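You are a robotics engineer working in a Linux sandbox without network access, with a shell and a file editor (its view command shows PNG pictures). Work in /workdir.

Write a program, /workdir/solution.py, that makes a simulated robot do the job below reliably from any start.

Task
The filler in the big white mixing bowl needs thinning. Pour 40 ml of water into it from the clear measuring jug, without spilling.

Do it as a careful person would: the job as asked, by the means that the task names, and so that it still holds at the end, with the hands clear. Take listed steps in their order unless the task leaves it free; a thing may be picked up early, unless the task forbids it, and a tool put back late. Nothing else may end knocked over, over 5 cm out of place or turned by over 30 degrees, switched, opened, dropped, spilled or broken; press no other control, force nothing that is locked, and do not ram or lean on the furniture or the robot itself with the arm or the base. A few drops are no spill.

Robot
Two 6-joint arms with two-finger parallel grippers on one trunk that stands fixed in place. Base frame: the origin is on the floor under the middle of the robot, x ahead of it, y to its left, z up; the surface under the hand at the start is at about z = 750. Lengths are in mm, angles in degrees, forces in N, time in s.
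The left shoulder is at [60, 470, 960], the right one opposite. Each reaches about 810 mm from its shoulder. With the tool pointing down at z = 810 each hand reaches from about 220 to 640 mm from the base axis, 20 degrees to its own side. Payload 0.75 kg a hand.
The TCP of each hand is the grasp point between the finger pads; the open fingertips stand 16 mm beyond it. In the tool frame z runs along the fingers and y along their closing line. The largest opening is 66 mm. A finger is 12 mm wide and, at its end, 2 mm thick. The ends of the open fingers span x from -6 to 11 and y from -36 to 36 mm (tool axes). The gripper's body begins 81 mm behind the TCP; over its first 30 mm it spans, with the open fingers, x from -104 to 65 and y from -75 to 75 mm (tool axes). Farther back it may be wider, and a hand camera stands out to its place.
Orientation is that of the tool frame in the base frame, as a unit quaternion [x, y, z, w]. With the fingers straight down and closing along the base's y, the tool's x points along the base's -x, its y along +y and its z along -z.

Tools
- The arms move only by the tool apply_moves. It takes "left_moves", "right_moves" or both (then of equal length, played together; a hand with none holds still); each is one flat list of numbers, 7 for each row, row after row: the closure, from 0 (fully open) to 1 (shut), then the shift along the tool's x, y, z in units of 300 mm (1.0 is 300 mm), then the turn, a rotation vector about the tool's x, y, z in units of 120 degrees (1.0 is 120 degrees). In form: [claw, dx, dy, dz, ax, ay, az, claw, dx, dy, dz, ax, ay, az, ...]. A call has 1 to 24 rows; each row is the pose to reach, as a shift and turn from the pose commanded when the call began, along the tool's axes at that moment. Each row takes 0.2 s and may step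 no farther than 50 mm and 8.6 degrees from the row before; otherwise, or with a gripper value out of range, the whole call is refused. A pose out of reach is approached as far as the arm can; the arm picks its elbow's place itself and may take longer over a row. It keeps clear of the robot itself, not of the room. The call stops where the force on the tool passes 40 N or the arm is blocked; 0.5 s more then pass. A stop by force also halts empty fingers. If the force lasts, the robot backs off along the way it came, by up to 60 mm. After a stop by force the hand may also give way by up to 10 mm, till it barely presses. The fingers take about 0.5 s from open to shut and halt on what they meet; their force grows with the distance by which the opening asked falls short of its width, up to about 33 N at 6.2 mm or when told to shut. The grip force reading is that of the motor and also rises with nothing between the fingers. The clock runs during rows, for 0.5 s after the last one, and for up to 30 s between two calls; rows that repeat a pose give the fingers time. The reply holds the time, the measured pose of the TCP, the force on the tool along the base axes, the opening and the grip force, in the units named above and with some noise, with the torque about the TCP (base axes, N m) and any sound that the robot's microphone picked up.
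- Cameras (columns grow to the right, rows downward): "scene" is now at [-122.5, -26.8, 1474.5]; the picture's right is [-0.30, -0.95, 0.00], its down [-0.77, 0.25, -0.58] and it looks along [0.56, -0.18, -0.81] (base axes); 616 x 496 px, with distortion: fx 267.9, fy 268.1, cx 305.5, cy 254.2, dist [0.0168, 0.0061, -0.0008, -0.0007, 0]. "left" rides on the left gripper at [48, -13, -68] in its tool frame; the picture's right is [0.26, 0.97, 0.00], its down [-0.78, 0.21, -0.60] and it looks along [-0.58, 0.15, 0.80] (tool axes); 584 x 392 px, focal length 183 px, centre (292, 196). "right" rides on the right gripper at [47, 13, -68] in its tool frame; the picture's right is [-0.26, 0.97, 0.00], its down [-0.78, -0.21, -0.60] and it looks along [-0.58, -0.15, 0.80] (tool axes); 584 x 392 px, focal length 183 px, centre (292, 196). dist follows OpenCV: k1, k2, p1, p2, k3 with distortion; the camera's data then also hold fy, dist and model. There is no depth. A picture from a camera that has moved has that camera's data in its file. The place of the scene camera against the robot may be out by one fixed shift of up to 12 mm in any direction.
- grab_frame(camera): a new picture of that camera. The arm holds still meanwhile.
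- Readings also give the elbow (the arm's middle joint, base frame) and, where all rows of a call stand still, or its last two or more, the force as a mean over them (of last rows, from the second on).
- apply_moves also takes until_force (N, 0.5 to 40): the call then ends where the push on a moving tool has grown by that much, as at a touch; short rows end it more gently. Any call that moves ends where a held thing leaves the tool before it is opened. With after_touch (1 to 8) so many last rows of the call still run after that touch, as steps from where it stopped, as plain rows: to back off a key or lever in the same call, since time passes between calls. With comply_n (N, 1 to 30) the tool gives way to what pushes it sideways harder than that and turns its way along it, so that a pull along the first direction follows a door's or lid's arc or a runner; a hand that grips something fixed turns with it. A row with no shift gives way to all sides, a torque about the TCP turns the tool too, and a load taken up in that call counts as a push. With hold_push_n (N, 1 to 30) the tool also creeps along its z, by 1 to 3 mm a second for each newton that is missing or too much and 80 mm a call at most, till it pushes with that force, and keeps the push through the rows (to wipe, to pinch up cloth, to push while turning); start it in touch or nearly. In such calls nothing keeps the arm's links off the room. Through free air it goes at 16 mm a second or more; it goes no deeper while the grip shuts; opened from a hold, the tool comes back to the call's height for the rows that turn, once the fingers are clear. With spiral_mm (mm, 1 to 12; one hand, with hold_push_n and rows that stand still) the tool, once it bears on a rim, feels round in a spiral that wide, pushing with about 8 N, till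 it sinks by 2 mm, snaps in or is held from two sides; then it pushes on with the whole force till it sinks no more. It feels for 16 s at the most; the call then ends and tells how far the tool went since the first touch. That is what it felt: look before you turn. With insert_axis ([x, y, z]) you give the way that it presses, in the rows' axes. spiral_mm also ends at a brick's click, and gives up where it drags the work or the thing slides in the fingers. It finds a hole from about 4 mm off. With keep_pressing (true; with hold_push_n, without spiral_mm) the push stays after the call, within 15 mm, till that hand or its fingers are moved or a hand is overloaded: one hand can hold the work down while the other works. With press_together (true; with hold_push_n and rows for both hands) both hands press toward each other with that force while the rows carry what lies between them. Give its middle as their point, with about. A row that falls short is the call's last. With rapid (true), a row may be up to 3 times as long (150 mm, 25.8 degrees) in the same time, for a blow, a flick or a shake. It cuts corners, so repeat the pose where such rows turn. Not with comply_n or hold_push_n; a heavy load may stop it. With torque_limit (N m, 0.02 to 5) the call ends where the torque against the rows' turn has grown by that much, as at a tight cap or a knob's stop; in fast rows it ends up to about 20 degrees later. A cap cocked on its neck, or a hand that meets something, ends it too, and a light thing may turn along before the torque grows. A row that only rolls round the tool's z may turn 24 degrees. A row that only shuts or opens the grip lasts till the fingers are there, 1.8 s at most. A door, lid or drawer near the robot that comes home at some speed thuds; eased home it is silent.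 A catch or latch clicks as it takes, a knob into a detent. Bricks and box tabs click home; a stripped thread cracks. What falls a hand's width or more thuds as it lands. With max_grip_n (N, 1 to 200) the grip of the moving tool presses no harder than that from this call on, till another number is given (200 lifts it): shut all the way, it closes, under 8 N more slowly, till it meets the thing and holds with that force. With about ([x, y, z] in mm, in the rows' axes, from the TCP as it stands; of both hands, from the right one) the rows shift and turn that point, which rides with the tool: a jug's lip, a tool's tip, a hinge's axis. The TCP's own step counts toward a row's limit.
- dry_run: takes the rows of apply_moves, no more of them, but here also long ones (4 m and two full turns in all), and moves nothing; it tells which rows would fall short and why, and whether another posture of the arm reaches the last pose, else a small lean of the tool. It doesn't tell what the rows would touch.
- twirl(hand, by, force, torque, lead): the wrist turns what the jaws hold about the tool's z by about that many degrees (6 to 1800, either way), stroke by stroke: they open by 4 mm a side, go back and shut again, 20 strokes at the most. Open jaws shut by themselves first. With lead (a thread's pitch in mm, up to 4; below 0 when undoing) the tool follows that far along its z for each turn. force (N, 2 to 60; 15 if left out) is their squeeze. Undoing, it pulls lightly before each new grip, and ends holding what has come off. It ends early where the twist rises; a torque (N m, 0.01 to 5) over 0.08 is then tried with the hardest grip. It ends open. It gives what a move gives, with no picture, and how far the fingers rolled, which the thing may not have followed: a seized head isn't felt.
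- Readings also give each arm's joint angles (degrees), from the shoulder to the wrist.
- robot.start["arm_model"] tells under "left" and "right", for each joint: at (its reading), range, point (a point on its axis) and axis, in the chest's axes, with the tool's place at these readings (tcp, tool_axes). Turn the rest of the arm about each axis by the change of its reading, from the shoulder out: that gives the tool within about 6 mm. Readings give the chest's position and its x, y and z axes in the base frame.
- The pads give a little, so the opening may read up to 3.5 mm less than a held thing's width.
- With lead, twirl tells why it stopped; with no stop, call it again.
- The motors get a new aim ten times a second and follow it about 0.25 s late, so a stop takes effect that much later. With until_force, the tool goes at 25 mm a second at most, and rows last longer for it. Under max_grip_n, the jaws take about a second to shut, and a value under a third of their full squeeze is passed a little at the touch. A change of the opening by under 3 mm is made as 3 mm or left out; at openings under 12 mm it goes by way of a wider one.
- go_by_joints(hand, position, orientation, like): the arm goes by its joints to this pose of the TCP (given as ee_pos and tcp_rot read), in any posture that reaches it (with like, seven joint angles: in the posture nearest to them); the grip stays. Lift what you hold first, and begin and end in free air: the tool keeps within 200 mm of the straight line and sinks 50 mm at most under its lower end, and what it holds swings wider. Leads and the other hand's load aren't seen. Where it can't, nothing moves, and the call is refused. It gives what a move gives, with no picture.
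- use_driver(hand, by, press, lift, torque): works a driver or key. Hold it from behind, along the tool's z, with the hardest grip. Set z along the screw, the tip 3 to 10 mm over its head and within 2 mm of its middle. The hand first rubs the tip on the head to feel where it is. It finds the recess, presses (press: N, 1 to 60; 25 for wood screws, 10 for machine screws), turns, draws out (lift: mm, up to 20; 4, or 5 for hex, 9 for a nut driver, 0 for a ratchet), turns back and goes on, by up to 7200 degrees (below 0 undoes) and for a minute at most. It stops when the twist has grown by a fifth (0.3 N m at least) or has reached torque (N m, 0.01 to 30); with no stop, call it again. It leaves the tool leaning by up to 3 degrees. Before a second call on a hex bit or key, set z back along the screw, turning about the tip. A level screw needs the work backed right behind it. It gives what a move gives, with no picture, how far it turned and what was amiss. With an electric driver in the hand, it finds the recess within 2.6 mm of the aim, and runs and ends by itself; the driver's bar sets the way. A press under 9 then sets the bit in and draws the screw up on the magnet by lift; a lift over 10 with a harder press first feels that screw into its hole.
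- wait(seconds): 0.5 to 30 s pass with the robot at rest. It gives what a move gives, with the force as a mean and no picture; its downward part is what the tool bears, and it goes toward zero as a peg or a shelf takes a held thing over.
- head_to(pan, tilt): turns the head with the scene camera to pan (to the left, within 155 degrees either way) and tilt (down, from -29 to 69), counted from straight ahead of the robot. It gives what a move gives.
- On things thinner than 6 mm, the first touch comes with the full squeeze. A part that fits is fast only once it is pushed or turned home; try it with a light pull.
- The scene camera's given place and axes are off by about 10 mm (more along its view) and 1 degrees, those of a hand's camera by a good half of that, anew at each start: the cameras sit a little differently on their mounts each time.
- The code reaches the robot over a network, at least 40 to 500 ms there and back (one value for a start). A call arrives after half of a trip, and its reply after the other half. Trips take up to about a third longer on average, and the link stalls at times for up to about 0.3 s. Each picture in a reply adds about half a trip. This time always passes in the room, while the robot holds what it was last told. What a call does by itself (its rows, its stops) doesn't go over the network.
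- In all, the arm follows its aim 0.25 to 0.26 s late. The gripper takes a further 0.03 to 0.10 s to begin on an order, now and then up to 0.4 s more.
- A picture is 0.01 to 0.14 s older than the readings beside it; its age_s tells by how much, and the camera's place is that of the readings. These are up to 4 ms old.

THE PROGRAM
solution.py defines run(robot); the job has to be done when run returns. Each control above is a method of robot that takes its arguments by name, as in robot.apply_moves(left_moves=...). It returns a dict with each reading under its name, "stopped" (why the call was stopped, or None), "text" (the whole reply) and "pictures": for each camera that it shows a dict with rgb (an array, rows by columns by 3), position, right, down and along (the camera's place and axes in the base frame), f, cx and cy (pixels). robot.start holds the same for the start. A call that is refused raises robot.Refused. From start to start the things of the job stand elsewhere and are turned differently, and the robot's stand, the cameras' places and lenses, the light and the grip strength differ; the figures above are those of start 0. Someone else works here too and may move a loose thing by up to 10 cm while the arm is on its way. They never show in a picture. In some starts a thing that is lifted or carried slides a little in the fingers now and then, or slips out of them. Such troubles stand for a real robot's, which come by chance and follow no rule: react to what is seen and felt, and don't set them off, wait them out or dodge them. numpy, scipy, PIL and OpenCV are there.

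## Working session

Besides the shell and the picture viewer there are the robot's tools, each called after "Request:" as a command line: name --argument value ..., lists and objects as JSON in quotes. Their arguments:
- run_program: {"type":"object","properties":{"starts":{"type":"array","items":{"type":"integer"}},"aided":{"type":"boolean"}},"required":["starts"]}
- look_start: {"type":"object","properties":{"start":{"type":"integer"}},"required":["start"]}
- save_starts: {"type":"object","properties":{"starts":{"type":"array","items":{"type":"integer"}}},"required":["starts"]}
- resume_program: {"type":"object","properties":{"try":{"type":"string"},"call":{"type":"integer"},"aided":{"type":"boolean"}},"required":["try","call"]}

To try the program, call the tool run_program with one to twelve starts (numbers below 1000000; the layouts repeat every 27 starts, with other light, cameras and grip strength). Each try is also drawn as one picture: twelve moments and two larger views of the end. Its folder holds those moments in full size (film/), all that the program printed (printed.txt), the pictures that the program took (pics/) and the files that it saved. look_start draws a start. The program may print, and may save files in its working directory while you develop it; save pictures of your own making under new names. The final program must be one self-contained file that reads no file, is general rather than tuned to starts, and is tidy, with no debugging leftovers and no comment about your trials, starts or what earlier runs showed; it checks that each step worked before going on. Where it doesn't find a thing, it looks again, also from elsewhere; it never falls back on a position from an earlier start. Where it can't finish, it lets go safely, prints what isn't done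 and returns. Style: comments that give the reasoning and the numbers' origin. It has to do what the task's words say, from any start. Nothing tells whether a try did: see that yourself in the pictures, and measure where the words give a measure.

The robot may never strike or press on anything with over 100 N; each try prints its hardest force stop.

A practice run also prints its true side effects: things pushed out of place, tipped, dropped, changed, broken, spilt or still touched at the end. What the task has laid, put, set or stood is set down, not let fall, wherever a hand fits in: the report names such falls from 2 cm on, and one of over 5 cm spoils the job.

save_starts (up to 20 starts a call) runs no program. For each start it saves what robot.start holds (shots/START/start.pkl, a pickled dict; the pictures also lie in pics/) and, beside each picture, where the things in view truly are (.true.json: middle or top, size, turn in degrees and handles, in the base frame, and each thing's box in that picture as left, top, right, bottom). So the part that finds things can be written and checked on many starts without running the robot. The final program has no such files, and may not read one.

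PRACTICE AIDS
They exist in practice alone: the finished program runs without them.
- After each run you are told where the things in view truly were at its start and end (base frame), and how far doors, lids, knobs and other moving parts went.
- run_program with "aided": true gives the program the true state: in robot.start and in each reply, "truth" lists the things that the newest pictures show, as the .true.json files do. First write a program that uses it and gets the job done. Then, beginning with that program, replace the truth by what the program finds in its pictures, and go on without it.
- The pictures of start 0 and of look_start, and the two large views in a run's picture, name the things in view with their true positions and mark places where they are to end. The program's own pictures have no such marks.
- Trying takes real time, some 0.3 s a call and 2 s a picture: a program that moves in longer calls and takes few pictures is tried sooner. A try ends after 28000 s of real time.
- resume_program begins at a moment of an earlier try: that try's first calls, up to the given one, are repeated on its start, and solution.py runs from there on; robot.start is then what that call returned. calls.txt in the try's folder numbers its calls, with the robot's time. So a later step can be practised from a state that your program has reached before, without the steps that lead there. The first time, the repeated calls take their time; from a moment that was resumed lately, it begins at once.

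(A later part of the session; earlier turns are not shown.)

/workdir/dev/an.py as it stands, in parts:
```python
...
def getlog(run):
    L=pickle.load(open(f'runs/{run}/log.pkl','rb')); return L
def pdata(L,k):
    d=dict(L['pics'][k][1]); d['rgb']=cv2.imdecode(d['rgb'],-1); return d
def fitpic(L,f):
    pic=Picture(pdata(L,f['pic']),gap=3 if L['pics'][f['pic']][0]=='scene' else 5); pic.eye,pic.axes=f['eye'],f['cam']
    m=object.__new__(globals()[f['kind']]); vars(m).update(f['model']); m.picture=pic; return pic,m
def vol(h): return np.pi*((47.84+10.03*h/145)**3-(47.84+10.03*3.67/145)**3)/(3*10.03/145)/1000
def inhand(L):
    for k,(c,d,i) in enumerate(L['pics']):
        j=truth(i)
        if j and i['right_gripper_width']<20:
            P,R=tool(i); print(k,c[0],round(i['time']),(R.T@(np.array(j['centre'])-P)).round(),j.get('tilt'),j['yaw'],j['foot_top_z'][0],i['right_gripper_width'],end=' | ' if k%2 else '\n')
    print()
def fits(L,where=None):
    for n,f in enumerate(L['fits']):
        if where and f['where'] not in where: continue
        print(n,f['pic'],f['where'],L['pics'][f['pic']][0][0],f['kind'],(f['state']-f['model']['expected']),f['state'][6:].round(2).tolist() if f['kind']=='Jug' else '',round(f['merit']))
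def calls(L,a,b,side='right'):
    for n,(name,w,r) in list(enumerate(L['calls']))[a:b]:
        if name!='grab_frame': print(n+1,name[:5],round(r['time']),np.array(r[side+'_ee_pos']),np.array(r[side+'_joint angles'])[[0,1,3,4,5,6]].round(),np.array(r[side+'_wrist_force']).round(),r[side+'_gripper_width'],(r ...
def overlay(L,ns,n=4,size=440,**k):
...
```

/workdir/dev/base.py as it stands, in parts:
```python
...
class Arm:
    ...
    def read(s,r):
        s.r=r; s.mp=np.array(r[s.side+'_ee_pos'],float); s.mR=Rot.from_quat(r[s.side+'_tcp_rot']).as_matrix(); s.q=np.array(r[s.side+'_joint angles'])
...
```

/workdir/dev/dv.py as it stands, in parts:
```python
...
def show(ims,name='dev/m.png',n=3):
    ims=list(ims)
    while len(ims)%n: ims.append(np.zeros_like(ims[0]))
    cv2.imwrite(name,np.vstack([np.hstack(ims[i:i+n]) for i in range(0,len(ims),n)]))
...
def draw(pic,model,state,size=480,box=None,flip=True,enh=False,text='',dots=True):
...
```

```bash
cd /workdir && cat > /tmp/a.py <<'E'
exec(open('dev/an.py').read())
for s in (1,2,5,17):
    L=getlog(f'017_start{s}'); print('== start',s)
    for c,p,a in L['notes']:
        if a[0]=='dip': print('dip onset %.1f over %.1f'%a[1:3],np.diff(a[3]).round(1),np.round(a[4],1),'short',round(a[5]))
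        elif a[0]=='grip': print('grip',a[1],a[2],a[3])
    g=[f for f in L['fits'] if f['where']=='gauge']
    for i in range(0,len(g),4):
        print('gauge',[round(float(f['state'][6]),2) for f in g[i:i+4]],[round(f['merit']) for f in g[i:i+4]],round(vol(np.median([f['state'][6] for f in g[i:i+4]])),1))
    inhand(L)
E
python /tmp/a.py | cut -c1-220
```

```text
== start 1
grip 1 8.4 [-96.4  14.6  99.8]
dip onset 62.5 over -3.0 [1.7 4.3 2.2] [57.3 59.7 59.6 50.8] short 0
dip onset 61.7 over -1.5 [2.2 4.2 2.2] [56.4 59.9 60.  51.1] short 0
dip onset 63.9 over 0.0 [2.7 4.2 2.1] [58.2 64.1 64.3 55.1] short 0
gauge [37.36, 40.41, 40.08, 40.83] [54, 58, 58, 54] 280.0
gauge [42.97, 41.79, 42.01, 43.28] [48, 55, 49, 48] 298.1
gauge [41.33, 37.67, 36.14, 35.22] [28, 24, 24, 28] 253.2
5 r 40 [ 38. -69.   5.] 0 108.0 750.0 8.4 | 6 r 67 [ 46. -77.  18.] 5 170.0 855.0 9.8
7 l 67 [ 46. -77.  18.] 5 170.0 855.0 9.8 | 8 l 72 [ 46. -77.  18.] 5 170.0 856.0 9.8
9 l 77 [ 46. -77.  18.] 5 170.0 858.0 9.8 | 10 l 82 [ 45. -77.  18.] 5 170.0 859.0 9.8
11 s 98 [ 42. -84.  19.] 56 137.0 827.0 9.4 | 12 r 98 [ 43. -83.  20.] 56 137.0 827.0 9.4
13 r 104 [ 43. -85.  20.] 61 137.0 828.0 9.4 | 14 r 107 [ 42. -85.  19.] 63 136.0 832.0 9.4
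15 r 132 [ 45. -77.  19.] 9 172.0 853.0 9.4 | 16 l 132 [ 45. -77.  19.] 9 172.0 853.0 9.4
17 l 136 [ 46. -77.  18.] 9 172.0 853.0 9.4 | 18 l 142 [ 45. -77.  19.] 9 172.0 853.0 9.4
19 l 147 [ 48. -77.  17.] 9 170.0 852.0 9.8 | 20 s 163 [ 43. -85.  20.] 54 139.0 822.0 9.4
21 r 163 [ 43. -86.  21.] 54 139.0 822.0 9.4 | 22 r 168 [ 43. -86.  22.] 59 138.0 825.0 9.4
23 r 172 [ 43. -85.  21.] 63 138.0 830.0 9.4 | 24 r 197 [ 47. -77.  25.] 14 173.0 844.0 9.4
25 l 197 [ 48. -77.  26.] 14 173.0 844.0 9.4 | 26 l 202 [ 47. -77.  26.] 14 173.0 843.0 9.4
27 l 208 [ 49. -77.  25.] 15 173.0 843.0 9.4 | 28 l 213 [ 49. -77.  25.] 15 172.0 843.0 9.4
29 s 229 [ 44. -85.  30.] 58 138.0 822.0 8.8 | 30 r 229 [ 46. -85.  30.] 58 138.0 821.0 8.8
31 r 234 [ 45. -85.  30.] 62 137.0 824.0 8.8 | 32 r 239 [ 44. -86.  31.] 68 136.0 834.0 8.8

== start 2
grip -1 8.2 [-91.6 -13.5  98.1]
dip onset 64.8 over -3.0 [1.8 4.3 2.2] [59.5 61.5 61.4 52.9] short 0
dip onset 68.5 over -1.5 [2.2 4.3 2.3] [63.  66.9 67.  58.2] short 0
dip onset 67.3 over 0.0 [2.8 4.3 2.2] [61.6 67.1 67.2 58.4] short 0
dip onset 66.9 over 0.0 [2.6 1.8 2.3] [61.3 67.  67.  57.8] short 0
dip onset 65.1 over -1.5 [2.3 9.2 2.3] [59.5 63.3 63.5 54.9] short 0
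gauge [35.94, 36.08, 33.08, 33.3] [53, 55, 40, 51] 235.1
gauge [28.91, 28.65, 23.47, 21.52] [58, 61, 48, 49] 168.0
gauge [28.57, 26.92, 29.16, 29.57] [25, 10, 12, 14] 189.8
gauge [29.37, 28.92, 30.06, 31.54] [23, 9, 13, 15] 196.4
gauge [33.9, 33.93, 33.74, 32.33] [29, 14, 17, 16] 228.7
gauge [29.79, 30.51, 31.39, 29.67] [26, 15, 20, 14] 199.9
4 r 38 [32. 93.  1.] 0 -75.0 750.0 8.2
5 r 57 [41. 89. -1.] 7 -75.0 868.0 6.7 | 6 l 57 [41. 89. -1.] 7 -75.0 868.0 6.7
7 l 64 [41. 89. -1.] 7 -75.0 868.0 6.7 | 8 l 70 [41. 89. -2.] 7 -75.0 868.0 6.7
9 l 76 [41. 89. -1.] 7 -75.0 868.0 6.7 | 10 s 91 [27. 82.  0.] 59 -83.0 831.0 6.5
11 r 91 [27. 82.  0.] 59 -83.0 830.0 6.5 | 12 r 96 [26. 82.  0.] 64 -82.0 837.0 6.5
13 r 100 [26. 80.  0.] 66 -83.0 839.0 6.5 | 14 r 126 [40. 89. -1.] 10 -77.0 871.0 6.3
15 l 126 [40. 89. -1.] 10 -77.0 871.0 6.3 | 16 l 132 [41. 89. -2.] 10 -77.0 870.0 6.3
17 l 138 [40. 89. -2.] 10 -77.0 870.0 6.3 | 18 l 144 [40. 89. -2.] 10 -77.0 870.0 6.3
19 s 158 [28. 81. -1.] 63 -85.0 842.0 6.3 | 20 r 158 [28. 82. -1.] 63 -84.0 842.0 6.3
21 r 164 [27. 81. -2.] 68 -83.0 847.0 6.3 | 22 r 168 [27. 80. -1.] 71 -83.0 857.0 6.3
23 r 194 [41. 89. -2.] 10 -77.0 870.0 6.3 | 24 l 194 [41. 89. -2.] 10 -77.0 870.0 6.3
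25 l 201 [40. 89. -2.] 10 -77.0 870.0 6.3 | 26 l 207 [40. 89. -2.] 10 -77.0 870.0 6.3
27 l 212 [41. 89. -2.] 10 -77.0 870.0 6.3 | 28 s 226 [27. 82. -6.] 60 -85.0 841.0 5.3
29 r 226 [27. 82. -6.] 60 -85.0 840.0 5.3 | 30 r 232 [27. 81. -6.] 65 -86.0 846.0 5.3
31 r 236 [26. 80. -6.] 71 -86.0 858.0 5.3 | 32 r 262 [ 38.  90. -10.] 14 -77.0 870.0 4.8
33 l 262 [ 38.  90. -10.] 14 -77.0 870.0 4.8 | 34 l 267 [ 38.  90. -10.] 14 -77.0 870.0 4.8
35 l 272 [ 38.  90. -10.] 14 -77.0 870.0 4.8 | 36 l 277 [37. 90. -6.] 14 -82.0 871.0 4.9
37 s 291 [ 26.  83. -13.] 61 -87.0 841.0 4.0 | 38 r 291 [ 26.  83. -14.] 61 -87.0 841.0 4.0
39 r 297 [ 24.  81. -16.] 66 -88.0 848.0 3.6 | 40 r 301 [ 24.  80. -15.] 71 -88.0 859.0 3.6
41 r 324 [ 36.  89. -18.] 19 -79.0 873.0 3.0 | 42 l 324 [ 36.  89. -18.] 19 -79.0 873.0 3.0
43 l 330 [ 36.  89. -18.] 19 -79.0 873.0 3.0 | 44 l 334 [ 36.  89. -18.] 19 -80.0 873.0 3.0
45 l 338 [ 36.  90. -18.] 19 -81.0 873.0 3.0 | 46 s 352 [ 24.  82. -20.] 60 -90.0 844.0 2.7
47 r 352 [ 25.  83. -20.] 60 -90.0 843.0 2.7 | 48 r 358 [ 23.  82. -20.] 65 -90.0 848.0 2.7
49 r 362 [ 20.  81. -24.] 69 -96.0 856.0 1.7 | 50 r 391 [ 31.  89. -28.] 27 -84.0 883.0 0.9
51 l 391 [ 31.  89. -28.] 27 -84.0 883.0 0.9 | 52 l 398 [ 31.  89. -28.] 27 -84.0 883.0 0.9
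53 l 405 [ 31.  89. -27.] 27 -84.0 883.0 0.9 | 54 l 408 [ 31.  89. -27.] 27 -84.0 883.0 0.9

== start 5
grip -1 9.8 [-92.5 -11.7  98.1]
dip onset 67.1 over -3.0 [1.6 3.7 1.9] [61.4 64.3 64.5 55.2] short 0
dip onset 67.3 over -1.5 [2.  3.6 2.1] [61.9 65.5 65.6 56.5] short 0
dip onset 67.6 over 0.0 [2.4 3.7 2. ] [62.5 66.8 66.8 58.2] short 0
dip onset 68.6 over 0.0 [2.4 1.1 2. ] [63.5 68.1 68.2 59.6] short 0
dip onset 69.3 over -1.5 [2.  8.7 1.9] [64.  67.6 67.7 58.7] short 0
gauge [29.12, 28.88, 30.02, 29.19] [46, 46, 30, 38] 192.0
gauge [28.71, 28.56, 29.39, 28.93] [43, 45, 27, 39] 189.4
gauge [27.8, 28.08, 28.92, 28.31] [44, 45, 32, 33] 184.6
gauge [25.79, 25.75, 26.65, 25.68] [47, 47, 32, 39] 165.8
gauge [24.27, 24.51, 25.54, 24.23] [48, 43, 32, 37] 155.1
gauge [23.17, 23.35, 24.56, 23.46] [45, 46, 33, 36] 147.5
4 r 31 [30. 70. 15.] 0 -73.0 750.0 9.8
5 r 49 [28. 71. 17.] 4 -77.0 869.0 9.5 | 6 l 49 [28. 71. 17.] 4 -77.0 869.0 9.5
7 l 54 [29. 71. 17.] 4 -77.0 869.0 9.5 | 8 l 58 [29. 71. 16.] 4 -77.0 868.0 9.5
9 l 62 [28. 71. 17.] 4 -77.0 868.0 9.5 | 10 s 75 [37. 80. 18.] 59 -68.0 827.0 9.5
11 r 75 [37. 81. 18.] 59 -68.0 827.0 9.5 | 12 r 79 [37. 81. 18.] 63 -66.0 828.0 9.5
13 r 82 [38. 81. 18.] 65 -65.0 834.0 9.5 | 14 r 105 [29. 71. 17.] 5 -78.0 874.0 9.5
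15 l 105 [29. 71. 17.] 5 -78.0 874.0 9.5 | 16 l 110 [29. 71. 17.] 5 -78.0 874.0 9.5
17 l 113 [28. 71. 18.] 5 -78.0 874.0 9.5 | 18 l 118 [28. 71. 18.] 5 -78.0 874.0 9.5
19 s 131 [37. 80. 18.] 58 -69.0 835.0 9.5 | 20 r 131 [37. 81. 18.] 58 -69.0 835.0 9.5
21 r 135 [36. 81. 18.] 63 -67.0 836.0 9.5 | 22 r 139 [37. 82. 18.] 67 -65.0 841.0 9.5
23 r 161 [29. 72. 18.] 5 -78.0 873.0 9.5 | 24 l 161 [29. 72. 18.] 5 -78.0 873.0 9.5
25 l 166 [28. 72. 18.] 5 -78.0 873.0 9.5 | 26 l 169 [28. 71. 18.] 5 -78.0 873.0 9.5
27 l 174 [28. 71. 18.] 5 -78.0 873.0 9.5 | 28 s 187 [36. 80. 19.] 58 -70.0 835.0 9.5
29 r 187 [37. 80. 18.] 58 -70.0 835.0 9.5 | 30 r 192 [36. 81. 19.] 64 -68.0 840.0 9.5
31 r 195 [37. 83. 19.] 68 -65.0 846.0 9.5 | 32 r 218 [28. 72. 18.] 5 -78.0 873.0 9.5
33 l 218 [28. 72. 18.] 5 -78.0 873.0 9.5 | 34 l 222 [28. 71. 18.] 5 -78.0 873.0 9.5
35 l 226 [28. 71. 18.] 5 -78.0 873.0 9.5 | 36 l 231 [28. 71. 18.] 5 -78.0 873.0 9.5
37 s 244 [36. 80. 19.] 60 -70.0 837.0 9.5 | 38 r 244 [37. 81. 19.] 60 -69.0 836.0 9.5
39 r 248 [37. 81. 19.] 65 -68.0 840.0 9.5 | 40 r 252 [37. 83. 18.] 69 -65.0 848.0 9.5
41 r 274 [29. 71. 19.] 5 -78.0 870.0 9.5 | 42 l 274 [29. 71. 19.] 5 -78.0 870.0 9.5
43 l 278 [28. 72. 19.] 4 -78.0 869.0 9.5 | 44 l 282 [29. 71. 18.] 4 -78.0 868.0 9.5
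45 l 286 [29. 71. 18.] 4 -78.0 867.0 9.5 | 46 s 299 [37. 80. 19.] 60 -69.0 834.0 9.5
47 r 299 [37. 80. 19.] 60 -69.0 834.0 9.5 | 48 r 304 [36. 81. 19.] 65 -67.0 838.0 9.5
49 r 307 [36. 82. 19.] 69 -64.0 842.0 9.5 | 50 r 335 [28. 72. 18.] 5 -78.0 873.0 9.5
51 l 335 [28. 72. 18.] 5 -78.0 873.0 9.5 | 52 l 339 [29. 71. 19.] 5 -78.0 872.0 9.5
53 l 343 [28. 71. 19.] 5 -78.0 872.0 9.5 | 54 l 347 [28. 71. 19.] 5 -78.0 872.0 9.5

== start 17
grip 1 9.0 [-96.2  11.6 100.1]
dip onset 64.7 over -3.0 [1.6 4.  2.1] [59.4 61.7 61.7 52.5] short 27
dip onset 66.1 over -1.5 [2.1 3.9 2.1] [60.7 64.4 64.4 55.4] short 27
dip onset 67.8 over 0.0 [2.4 4.  2.1] [62.4 67.6 67.6 58.6] short 27
dip onset 70.3 over 0.0 [2.5 1.4 2.1] [64.9 70.3 70.4 60.9] short 27
dip onset 71.6 over -1.5 [2.1 8.9 2.2] [66.3 70.1 70.2 60.9] short 27
gauge [34.78, 35.16, 34.8, 35.22] [52, 56, 56, 57] 237.9
gauge [31.6, 31.86, 31.42, 31.48] [50, 52, 53, 50] 210.7
gauge [29.0, 27.69, 27.16, 27.54] [52, 51, 54, 51] 180.1
gauge [25.77, 22.42, 22.15, 21.8] [52, 49, 54, 57] 138.9
gauge [24.82, 19.95, 19.2, 19.18] [48, 48, 56, 52] 118.3
gauge [15.49, 13.69, 16.91, 17.18] [46, 49, 50, 51] 92.7
5 r 39 [ 27. -68.   2.] 0 87.0 750.0 9.0 | 6 r 67 [ 31. -70.  18.] 2 172.0 874.0 9.0
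7 l 67 [ 31. -70.  18.] 2 172.0 874.0 9.0 | 8 l 72 [ 30. -71.  17.] 2 172.0 874.0 9.0
9 l 77 [ 31. -71.  18.] 2 172.0 875.0 9.0 | 10 l 82 [ 30. -71.  18.] 2 172.0 875.0 9.0
11 s 97 [ 40. -79.  19.] 58 143.0 837.0 9.0 | 12 r 97 [ 40. -80.  19.] 58 143.0 837.0 9.0
13 r 102 [ 39. -80.  19.] 63 142.0 841.0 9.0 | 14 r 105 [ 40. -80.  19.] 65 142.0 844.0 9.0
15 r 130 [ 30. -71.  19.] 4 173.0 880.0 9.0 | 16 l 130 [ 30. -71.  19.] 4 173.0 880.0 9.0
17 l 135 [ 30. -71.  19.] 4 173.0 879.0 9.0 | 18 l 140 [ 30. -70.  18.] 4 173.0 879.0 9.0
19 l 144 [ 30. -70.  18.] 3 173.0 878.0 9.0 | 20 s 160 [ 39. -79.  19.] 59 144.0 837.0 8.6
21 r 160 [ 39. -79.  20.] 59 144.0 836.0 8.6 | 22 r 165 [ 39. -80.  20.] 64 143.0 842.0 8.6
23 r 168 [ 39. -81.  20.] 67 143.0 847.0 8.6 | 24 r 193 [ 30. -71.  19.] 4 173.0 880.0 8.6
25 l 193 [ 30. -71.  19.] 4 173.0 880.0 8.6 | 26 l 198 [ 30. -71.  19.] 3 173.0 879.0 8.6
27 l 203 [ 30. -71.  19.] 3 173.0 878.0 8.6 | 28 l 208 [ 29. -71.  19.] 3 173.0 877.0 8.6
29 s 222 [ 38. -80.  20.] 61 146.0 841.0 8.6 | 30 r 222 [ 39. -80.  19.] 61 145.0 841.0 8.6
31 r 227 [ 39. -81.  20.] 65 144.0 845.0 8.6 | 32 r 231 [ 39. -82.  20.] 71 144.0 854.0 8.6
33 r 256 [ 30. -71.  18.] 3 173.0 880.0 8.6 | 34 l 256 [ 30. -71.  18.] 3 173.0 880.0 8.6
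35 l 260 [ 30. -71.  18.] 3 173.0 880.0 8.6 | 36 l 266 [ 30. -70.  19.] 3 173.0 879.0 8.6
37 l 270 [ 29. -71.  19.] 3 173.0 879.0 8.6 | 38 s 285 [ 39. -80.  19.] 64 144.0 841.0 8.6
39 r 285 [ 38. -81.  20.] 64 144.0 841.0 8.6 | 40 r 290 [ 39. -82.  20.] 68 144.0 850.0 8.6
41 r 294 [ 40. -83.  20.] 73 144.0 862.0 8.6 | 42 r 317 [ 30. -71.  19.] 4 173.0 879.0 8.6
43 l 317 [ 30. -71.  19.] 4 173.0 879.0 8.6 | 44 l 321 [ 29. -71.  19.] 4 174.0 878.0 8.6
45 l 326 [ 30. -71.  18.] 3 174.0 878.0 8.6 | 46 l 331 [ 30. -71.  18.] 3 174.0 878.0 8.6
47 s 346 [ 40. -81.  20.] 65 145.0 847.0 8.6 | 48 r 346 [ 40. -81.  20.] 65 145.0 846.0 8.6
49 r 351 [ 40. -82.  20.] 69 144.0 852.0 8.6 | 50 r 355 [ 39. -83.  19.] 73 143.0 860.0 8.6
51 r 385 [ 30. -71.  18.] 3 173.0 878.0 8.6 | 52 l 385 [ 30. -71.  18.] 3 173.0 878.0 8.6
53 l 389 [ 29. -71.  18.] 3 173.0 877.0 8.6 | 54 l 395 [ 30. -72.  19.] 3 173.0 877.0 8.6
55 l 399 [ 30. -72.  18.] 3 173.0 877.0 8.6 | 
```

View /workdir/runs/017_start1/film.png

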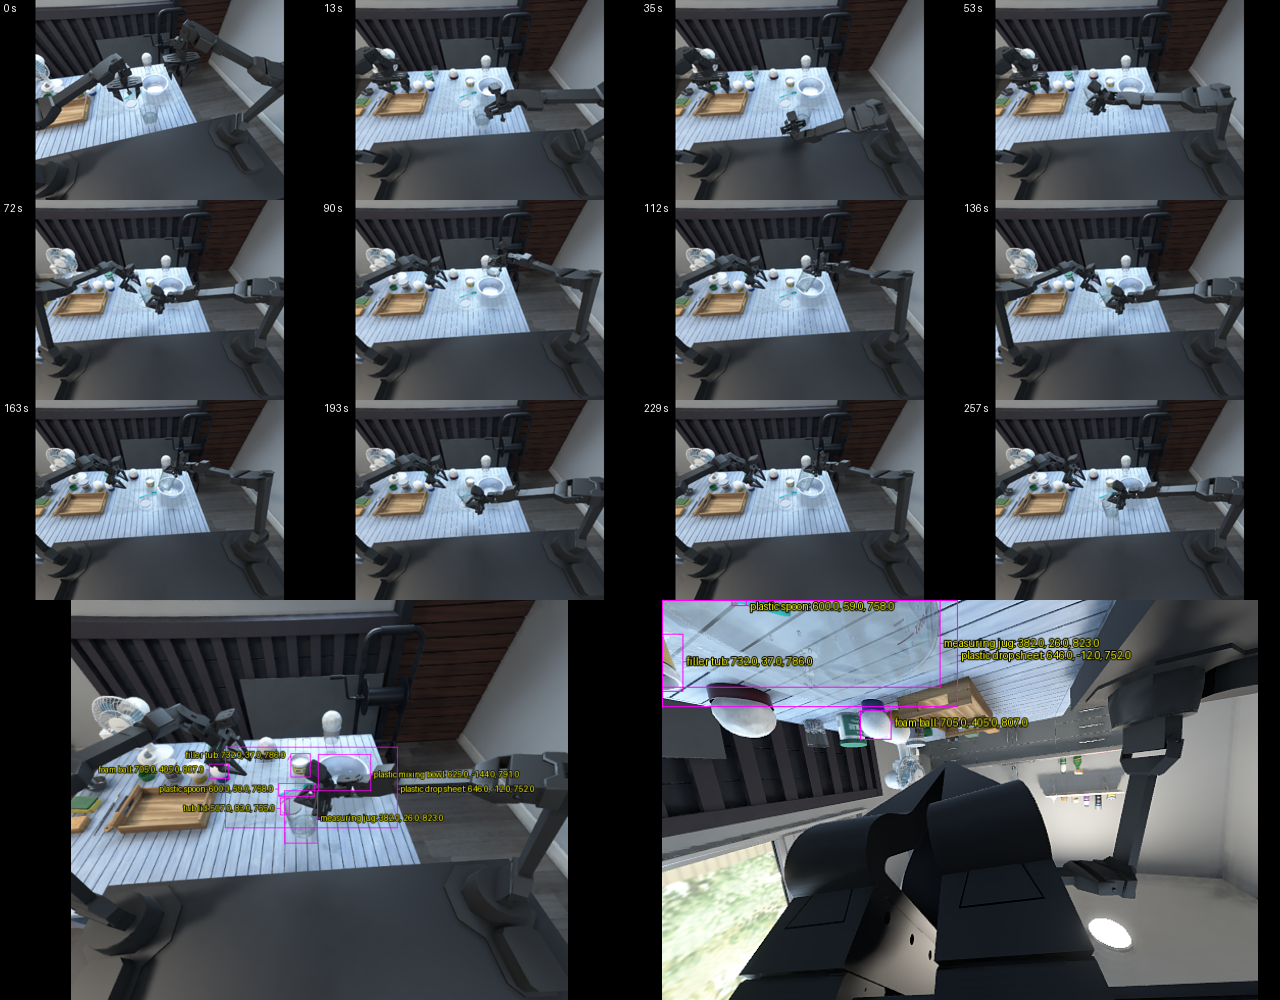

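```bash
cd /workdir && cat > /tmp/a.py <<'E'
exec(open('dev/an.py').read())
ims=[]
for s,ks in ((1,(5,12,14)),(2,(4,20,22)),(17,(5,30,32))):
    L=getlog(f'017_start{s}')
    for k in ks: ims.append(cv2.putText(cv2.cvtColor(pdata(L,k)['rgb'],cv2.COLOR_RGB2BGR)[::-1,::-1].copy(),f'{s}:{k}',(5,20),0,.7,(0,255,255),2))
show(ims)
E
python /tmp/a.py
```

```text
(no output)
```

View /workdir/dev/m.png

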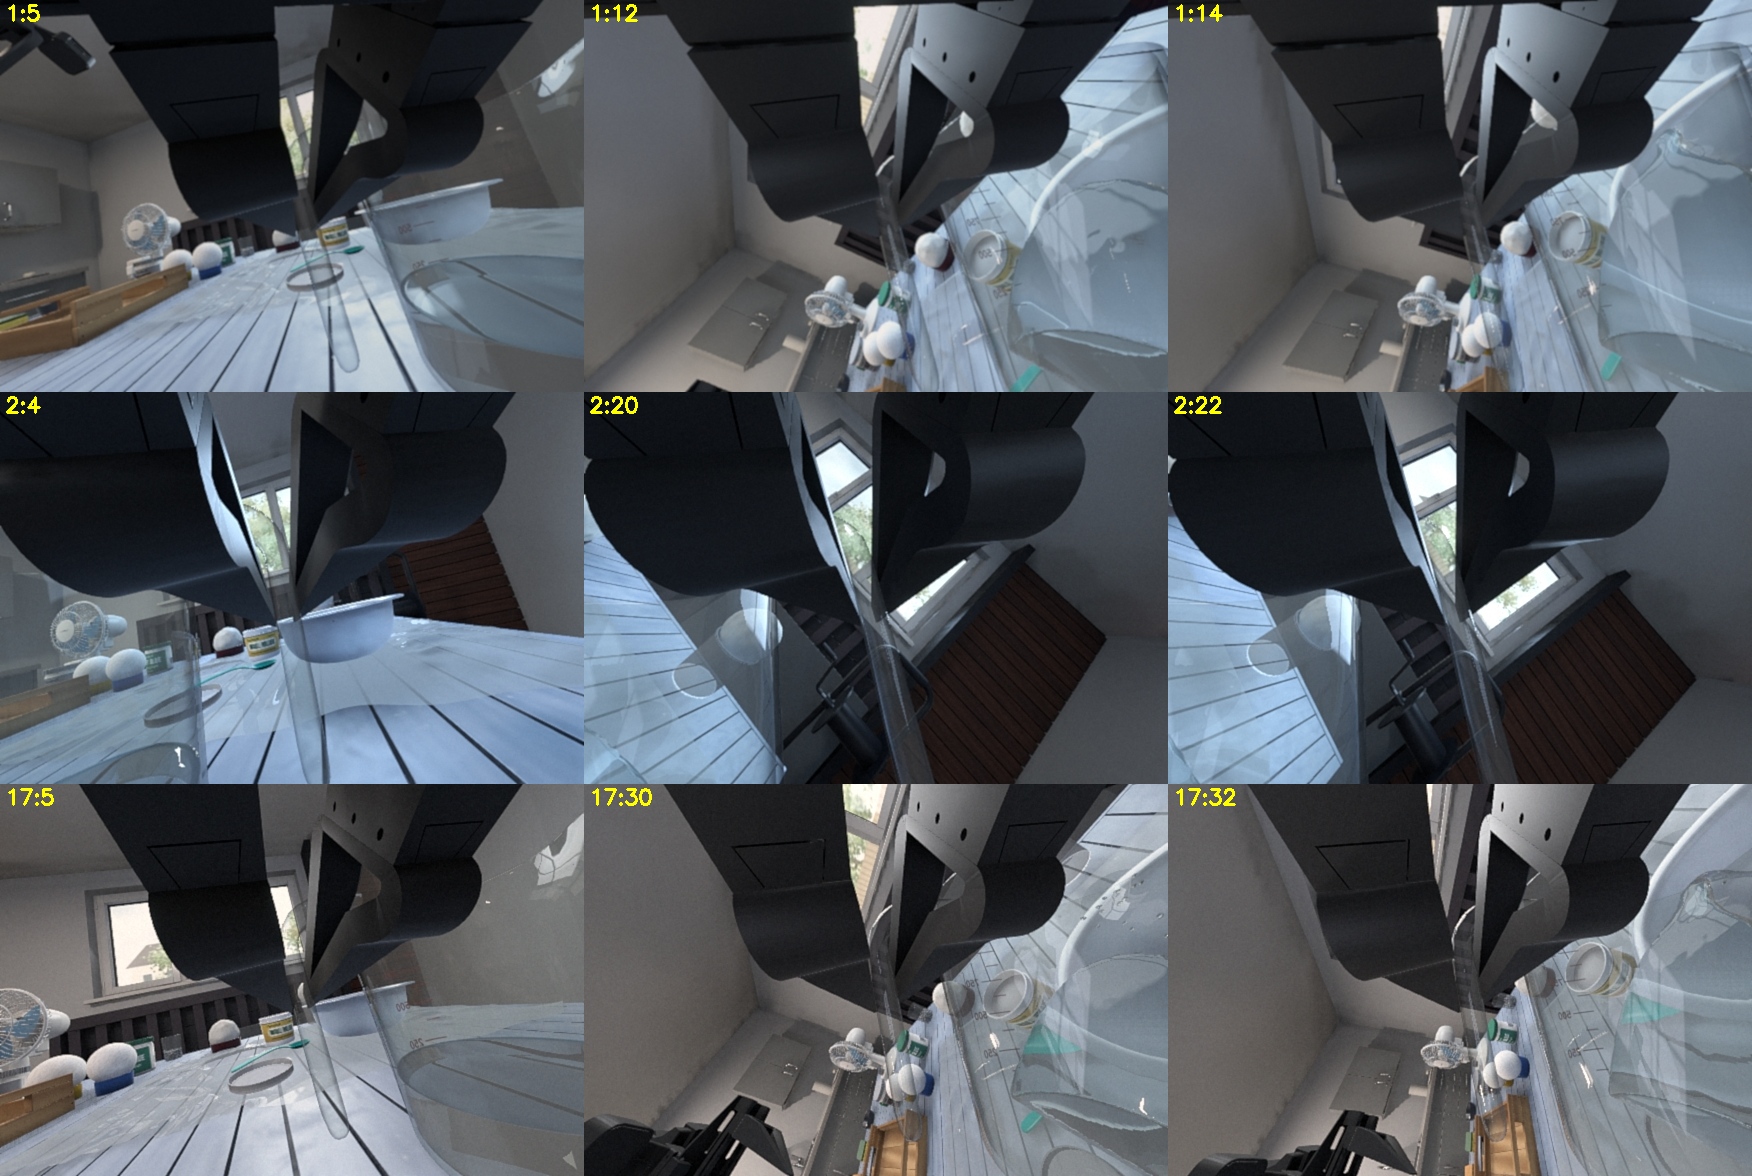

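```bash
cd /workdir && cat > /tmp/a.py <<'E'
exec(open('dev/an.py').read())
ims=[]
for s,ks in ((17,(12,13,14,22,23)),(17,(31,32,41,49,50)),(1,(12,13,14,23,32))):
    L=getlog(f'017_start{s}')
    for k in ks:
        im=cv2.cvtColor(pdata(L,k)['rgb'],cv2.COLOR_RGB2BGR)[::-1,::-1][50:290,404:584]
        im=cv2.resize(im,None,fx=2.1,fy=2.1,interpolation=cv2.INTER_CUBIC)
        im=np.clip(128+2.*(im.astype(np.float32)-im.mean()),0,255).astype(np.uint8)
        ims.append(cv2.putText(im,f'{s}:{k}',(5,20),0,.7,(0,255,255),2))
show(ims,n=5)
E
python /tmp/a.py
```

```text
(no output)
```

View /workdir/dev/m.png

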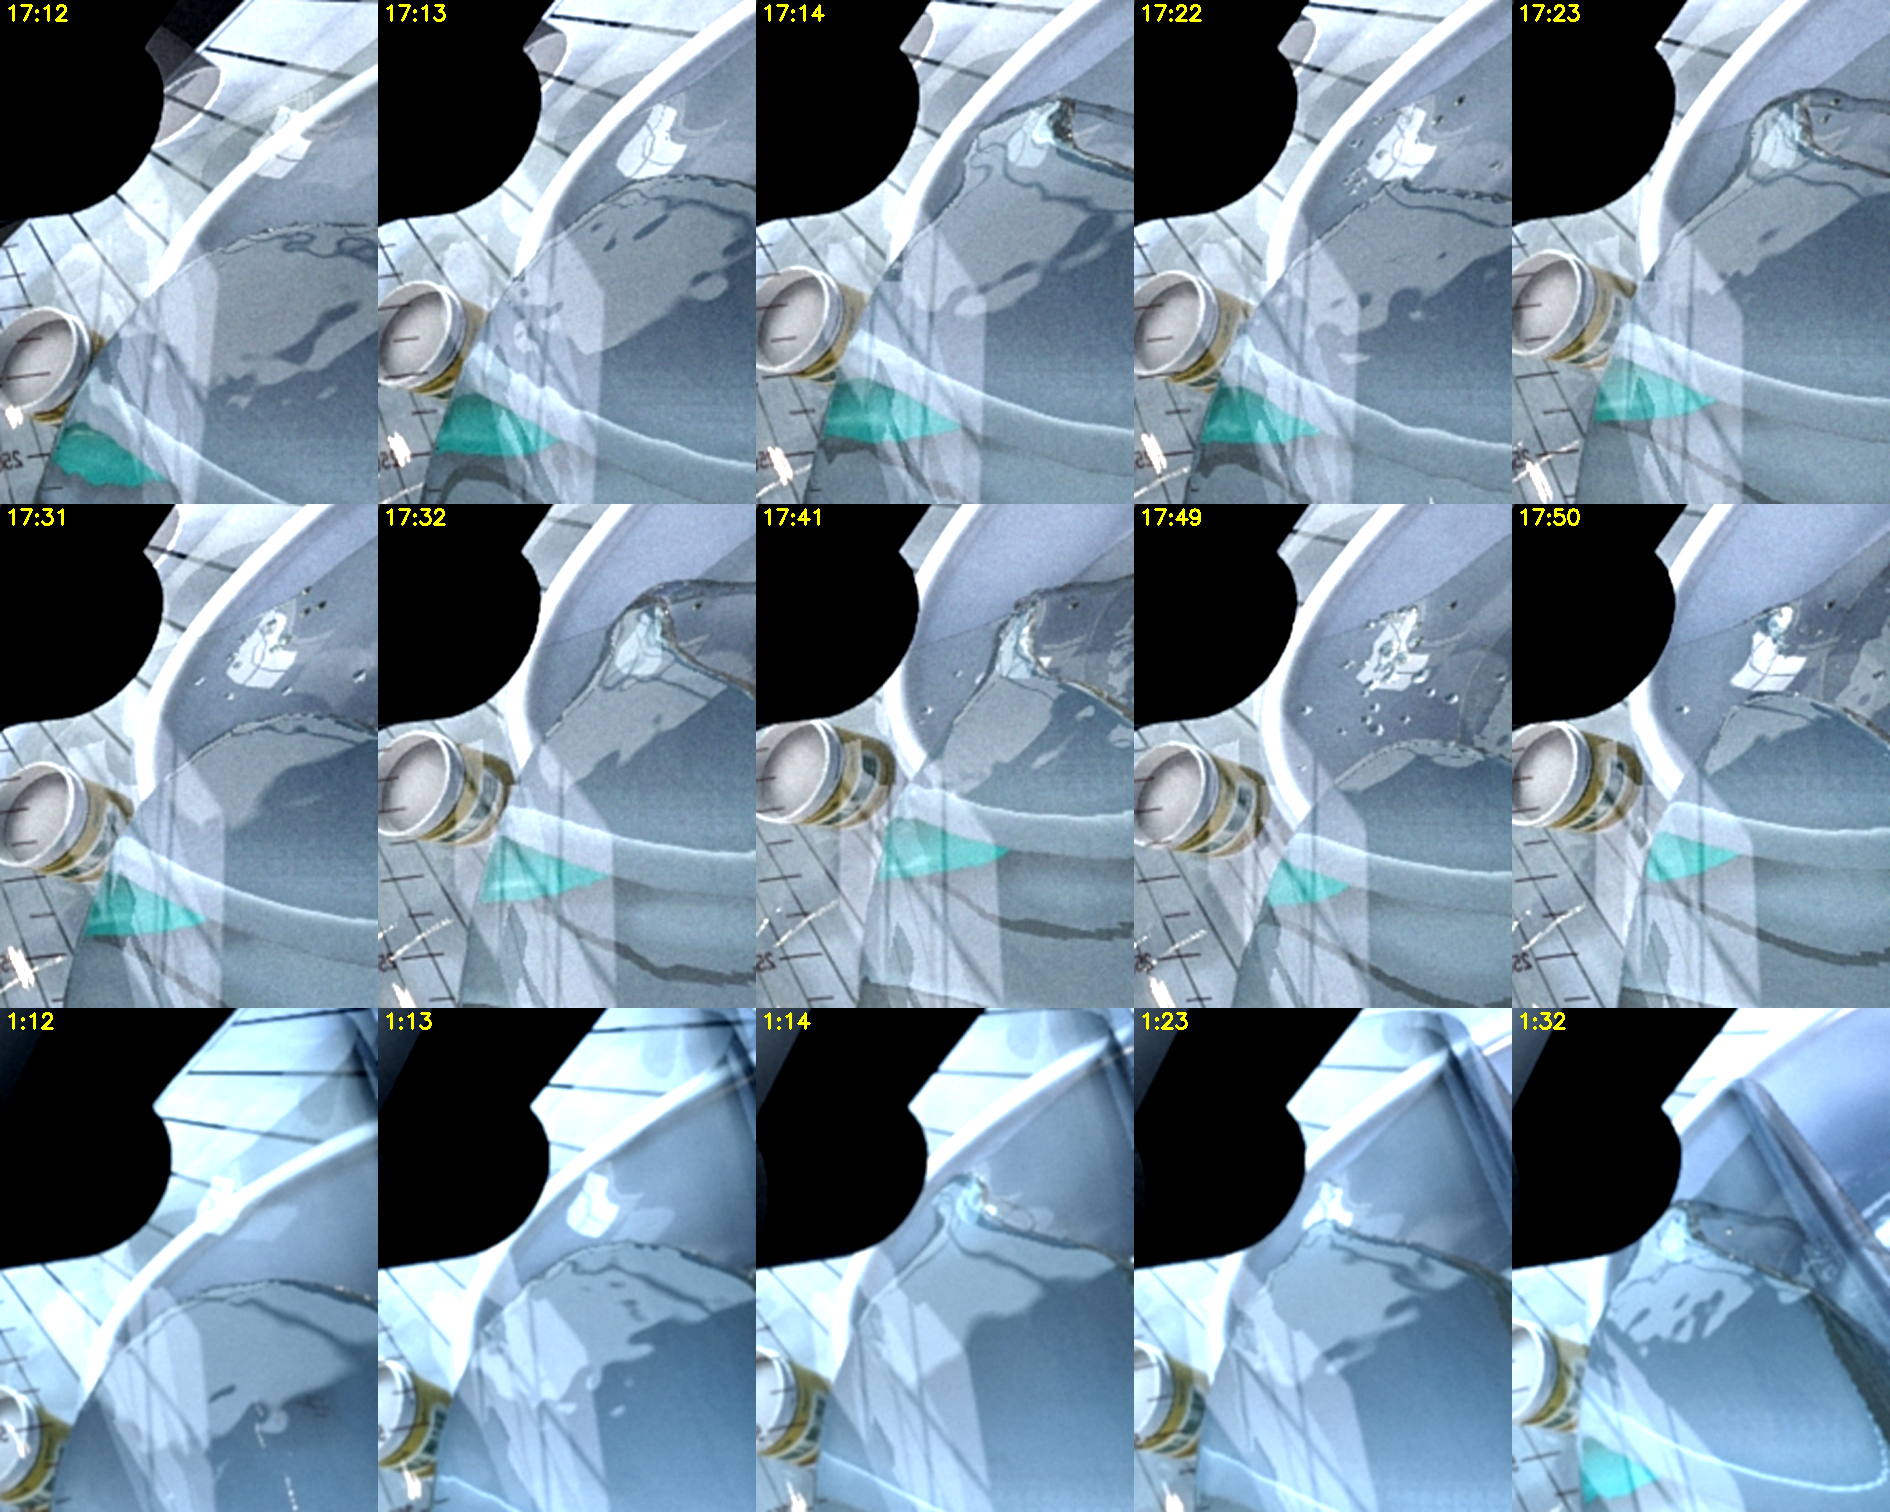

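```bash
cd /workdir && cat > /tmp/a.py <<'E'
exec(open('dev/an.py').read())
import re,collections
L=getlog('017_start17')
k=L['pics'][32][2]['call']
for n,w,r in L['calls'][k-1:k+3]: print(n,w,list(r.keys()) if n!='grab_frame' else r,'\n',r.get('text'),'\n')
C=collections.Counter()
for s in (1,2,5,17):
    for n,w,r in getlog(f'017_start{s}')['calls']:
        for line in r.get('text','').split('\n'): C[re.sub(r'[-\d.]+','#',line)[:100]]+=1
for k,v in C.most_common(): print(v,k)
print(list(L['pics'][32][1].keys()))
E
python /tmp/a.py | cut -c1-400
```

```text
apply_moves play ['stopped', 'text', 'time', 'left_ee_pos', 'left_tcp_rot', 'left_wrist_force', 'left_torque', 'left_gripper_width', 'left_grasp_force', 'left_joint angles', 'left_elbow', 'right_ee_pos', 'right_tcp_rot', 'right_wrist_force', 'right_torque', 'right_gripper_width', 'right_grasp_force', 'right_joint angles', 'right_elbow', "right joints allow a turn about the tool's z of", 'chest pos
 time: 230.7
left_ee_pos: [432.7, 196.4, 1055.2]
left_tcp_rot: [0.69, 0.635, -0.262, 0.228]
left_wrist_force: [5.0, -3.3, -2.2]
left_torque: [0.02, -0.11, 0.11]
left_gripper_width: 65.9
left_grasp_force: 0.1
left_joint angles: [20.4, 10.9, 0.0, 86.0, 40.7, 75.6, -82.3]
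left_elbow: [168.1, 430.0, 1243.1]
right_ee_pos: [544.6, -10.6, 1053.0]
right_tcp_rot: [-0.071, 0.763, 0.622, 0.164]
right_wrist_force: [0.8, 1.0, 0.3]
right_torque: [-0.21, -0.16, -0.3]
right_gripper_width: 8.6
right_grasp_force: 33.0
right_joint angles: [30.4, 38.4, 0.0, 65.1, 88.4, 49.3, -29.4]
right_elbow: [260.9, -351.9, 1157.9]
right joints allow a turn about the tool's z of: [200.0, -140.0]
chest position: [-0.1, -0.0, 960.1]
chest axes: [[1.0, 0.0, -0.0001], [0.0, 1.0, 0.0], [0.0001, 0.0, 1.0]]
head pan, tilt: [-4.1, 50.1] 

grab_frame picture {'stopped': None, 'text': 'taken', 'taken': ''} 
 taken 

wait rest ['stopped', 'text', 'time', 'left_ee_pos', 'left_tcp_rot', 'left_wrist_force', 'left_mean force', 'left_torque', 'left_gripper_width', 'left_grasp_force', 'left_joint angles', 'left_elbow', 'right_ee_pos', 'right_tcp_rot', 'right_wrist_force', 'right_mean force', 'right_torque', 'right_gripper_width', 'right_grasp_force', 'right_joint angles', 'right_elbow', 'chest position', 'chest axes
 time: 234.7
left_ee_pos: [432.6, 196.6, 1056.0]
left_tcp_rot: [0.691, 0.634, -0.263, 0.228]
left_wrist_force: [5.4, -2.2, -2.0]
left_mean force: [5.55, -2.6, -1.63]
left_torque: [0.06, -0.06, 0.05]
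left_gripper_width: 65.9
left_grasp_force: 0.0
left_joint angles: [20.4, 10.9, 0.0, 86.0, 40.7, 75.6, -82.3]
left_elbow: [168.1, 430.0, 1243.1]
right_ee_pos: [544.7, -10.9, 1051.9]
right_tcp_rot: [-0.071, 0.763, 0.621, 0.162]
right_wrist_force: [-0.8, 0.3, -0.2]
right_mean force: [-0.73, 0.34, 0.06]
right_torque: [-0.23, -0.12, -0.26]
right_gripper_width: 8.6
right_grasp_force: 33.0
right_joint angles: [30.4, 38.5, 0.0, 65.2, 88.4, 49.3, -29.4]
right_elbow: [260.9, -351.9, 1157.9]
chest position: [-0.1, -0.0, 960.1]
chest axes: [[1.0, 0.0, -0.0001], [0.0, 1.0, 0.0], [0.0001, 0.0, 1.0]]
head pan, tilt: [-4.1, 50.1] 

apply_moves play ['stopped', 'text', 'time', 'left_ee_pos', 'left_tcp_rot', 'left_wrist_force', 'left_torque', 'left_gripper_width', 'left_grasp_force', 'left_joint angles', 'left_elbow', 'right_ee_pos', 'right_tcp_rot', 'right_wrist_force', 'right_torque', 'right_gripper_width', 'right_grasp_force', 'right_joint angles', 'right_elbow', "right joints allow a turn about the tool's z of", 'chest pos
 time: 236.8
left_ee_pos: [432.5, 196.6, 1056.3]
left_tcp_rot: [0.69, 0.634, -0.262, 0.229]
left_wrist_force: [5.9, -2.2, -1.4]
left_torque: [0.05, -0.06, 0.05]
left_gripper_width: 65.9
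left_grasp_force: 0.0
left_joint angles: [20.4, 10.8, 0.0, 86.0, 40.7, 75.6, -82.3]
left_elbow: [168.1, 430.0, 1243.1]
right_ee_pos: [549.9, -14.5, 1038.9]
right_tcp_rot: [-0.118, 0.778, 0.581, 0.208]
right_wrist_force: [-1.7, -1.3, -1.2]
right_torque: [0.15, 0.18, 0.24]
right_gripper_width: 8.6
right_grasp_force: 33.0
right_joint angles: [30.4, 38.5, 0.0, 65.2, 83.8, 47.1, -34.4]
right_elbow: [260.9, -351.9, 1157.9]
right joints allow a turn about the tool's z of: [210.0, -140.0]
chest position: [-0.1, -0.0, 960.1]
chest axes: [[1.0, 0.0, -0.0001], [0.0, 1.0, 0.0], [0.0001, 0.0, 1.0]]
head pan, tilt: [-4.1, 50.1] 

585 time: #
585 left_ee_pos: [#, #, #]
585 left_tcp_rot: [#, #, #, #]
585 left_wrist_force: [#, #, #]
585 left_torque: [#, #, #]
585 left_gripper_width: #
585 left_grasp_force: #
585 left_joint angles: [#, #, #, #, #, #, #]
585 left_elbow: [#, #, #]
585 right_ee_pos: [#, #, #]
585 right_tcp_rot: [#, #, #, #]
585 right_wrist_force: [#, #, #]
585 right_torque: [#, #, #]
585 right_gripper_width: #
585 right_grasp_force: #
585 right_joint angles: [#, #, #, #, #, #, #]
585 right_elbow: [#, #, #]
585 chest position: [#, #, #]
585 chest axes: [[#, #, #], [#, #, #], [#, #, #]]
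585 head pan, tilt: [#, #]
367 right joints allow a turn about the tool's z of: [#, #]
202 taken
157 left joints allow a turn about the tool's z of: [#, #]
104 left_mean force: [#, #, #]
104 right_mean force: [#, #, #]
3 stopped in row # (right hand): the force on the tool changed by as much as was asked; the commanded 
1 stopped in row # (right hand): the held thing left the tool; the commanded pose is now the measured 
['position', 'right', 'down', 'along', 'f', 'cx', 'cy', 'age_s', 'rgb']
```

```bash
cd /workdir && cat > /tmp/a.py <<'E'
exec(open('dev/an.py').read())
ims=[]
for s,ns in ((1,(0,1,5)),(2,(1,2,7))):
    L=getlog(f'017_start{s}'); g=[f for f in L['fits'] if f['where']=='gauge']
    fits(L,('take','overview'))
    for n in ns:
        f=g[n]; pic,m=fitpic(L,f); print(f['parts'],f['state']-m.expected)
        ims.append(draw(pic,m,f['state'],size=600,text=f"{s}:{n} {f['state'][6]:.1f}"))
for s in (5,17): fits(getlog(f'017_start{s}'),('take','overview'))
show(ims)
E
python /tmp/a.py | cut -c1-250
```

```text
1 1 overview r Fingers [ 4.   3.9 -9.1  0.1  0.   0.6]  35
2 1 overview r Jug [-1.5 -0.2 -3.9 -1.4  1.2  0.6  3.5  0.   0. ] [38.48, 0.0, 0.0] 51
3 1 overview r Jug [-0.   0.1 -0.3 -0.   0.1  1.5  0.3  0.   0. ] [38.82, 0.0, 0.0] 65
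4 2 take r Jug [13.2  3.3 13.1 -0.3 -0.8 -2.6 -3.2 -0.  -0. ] [35.64, -0.0, -0.0] 46
5 3 take r Jug [-0.1  2.  -4.1 -0.1 -0.4 -1.1 -1.3 -0.   0. ] [37.5, -0.0, 0.0] 49
6 4 take r Jug [-0.5 -0.1  0.1 -0.  -0.1 -0.6 -1.5  0.   0. ] [37.27, 0.0, 0.0] 50
{'base': 0.33, 'figures': 0.42, 'floor': 0.45, 'rim1': 0.15, 'rim2': 0.14, 'side': 0.37, 'ticks': 0.29, 'water1': 0.33, 'water2': 0.2} [-5.6 12.1 -7.7 -5.5 -0.2 -1.7 -1.5 -1.3  3.9]
{'base': 0.28, 'figures': 0.28, 'floor': 0.45, 'rim1': 0.19, 'rim2': 0.21, 'side': 0.29, 'ticks': 0.43, 'water1': 0.41, 'water2': 0.09} [ 1.8  1.1  0.6 -0.4 -0.8  0.2  3.1 -1.6  0.5]
{'base': 0.33, 'figures': 0.29, 'floor': 0.44, 'rim1': 0.23, 'rim2': 0.14, 'side': 0.28, 'ticks': 0.44, 'water1': 0.28, 'water2': 0.1} [ 2.   0.3 -1.3  0.2 -0.8  0.2 -1.2 -1.1  1.8]
1 1 overview r Fingers [-4.9  0.2  2.8  0.  -0.2 -0.4]  35
2 1 overview r Jug [-3.7 -1.3  0.4  1.1  1.1 -0.6  0.4  0.   0. ] [35.44, 0.0, 0.0] 46
3 1 overview r Jug [-0.4 -0.5  1.2  0.1 -0.  -0.4 -0.4  0.  -0. ] [35.04, 0.0, -0.0] 59
4 2 take r Jug [18.1 -9.5  0.7  0.3  0.  -2.2  1.5 -0.   0. ] [36.5, -0.0, 0.0] 59
5 3 take r Jug [ 0.6  2.6  2.2  0.2 -0.1  0.9  0.4 -0.  -0. ] [35.48, -0.0, -0.0] 36
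{'base': 0.26, 'figures': 0.44, 'floor': 0.42, 'rim1': 0.13, 'rim2': 0.24, 'side': 0.23, 'ticks': 0.26, 'water1': 0.32, 'water2': 0.28} [ 1.3 -1.9 -3.1  0.7  0.1  0.1  0.1 -2.1 -5.3]
{'base': 0.18, 'figures': 0.24, 'floor': 0.35, 'rim1': 0.15, 'rim2': 0.28, 'side': 0.2, 'ticks': 0.21, 'water1': 0.29, 'water2': 0.06} [ 2.7 -1.1  5.6 -1.5  0.   0.5 -3.  -0.6 -3. ]
{'base': 0.3, 'figures': 0.31, 'floor': 0.34, 'rim1': 0.25, 'rim2': 0.26, 'side': 0.26, 'ticks': 0.35, 'water1': 0.32, 'water2': 0.03} [-2.6  0.8 -3.2  0.8  0.6 -0.2 -1.9  0.1 -1.1]
1 1 overview r Fingers [-3.9 -8.6  7.9  0.   0.1  0.4]  34
2 1 overview r Jug [ 0.1  1.4  3.6 -0.5 -1.5  0.7 -3.2  0.  -0. ] [31.8, 0.0, -0.0] 53
3 1 overview r Jug [ 0.1  0.1 -0.2  0.   0.  -1.8  0.  -0.  -0. ] [31.83, -0.0, -0.0] 65
4 2 take r Jug [-15.1  14.8  10.4   0.7  -1.    1.7  -2.1   0.    0. ] [29.7, 0.0, 0.0] 38
5 3 take r Jug [ 0.7 -0.1 -3.9 -0.6  0.5  0.2 -0.9  0.   0. ] [30.88, 0.0, 0.0] 26
1 1 overview r Fingers [ 1.9 -0.8 -7.8  0.1  0.1 -0.2]  34
2 1 overview r Jug [ 0.1  1.3 -3.8 -0.7  2.4  0.3  2.  -0.   0. ] [37.02, -0.0, 0.0] 54
3 1 overview r Jug [-0.1 -0.   0.2 -0.   0.1  1.6  0.  -0.  -0. ] [37.02, -0.0, -0.0] 67
4 2 take r Jug [11.8 -3.  -0.8 -1.6  1.6 -2.2 -3.4  0.  -0. ] [33.59, 0.0, -0.0] 51
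5 3 take r Jug [ 1.3  3.2 -0.4  0.2 -0.  -0.4 -2.5  0.   0. ] [34.5, 0.0, 0.0] 56
6 4 take r Jug [-0.1  0.6 -0.2  0.1  0.1 -0.  -2.6  0.   0. ] [34.46, 0.0, 0.0] 55
```

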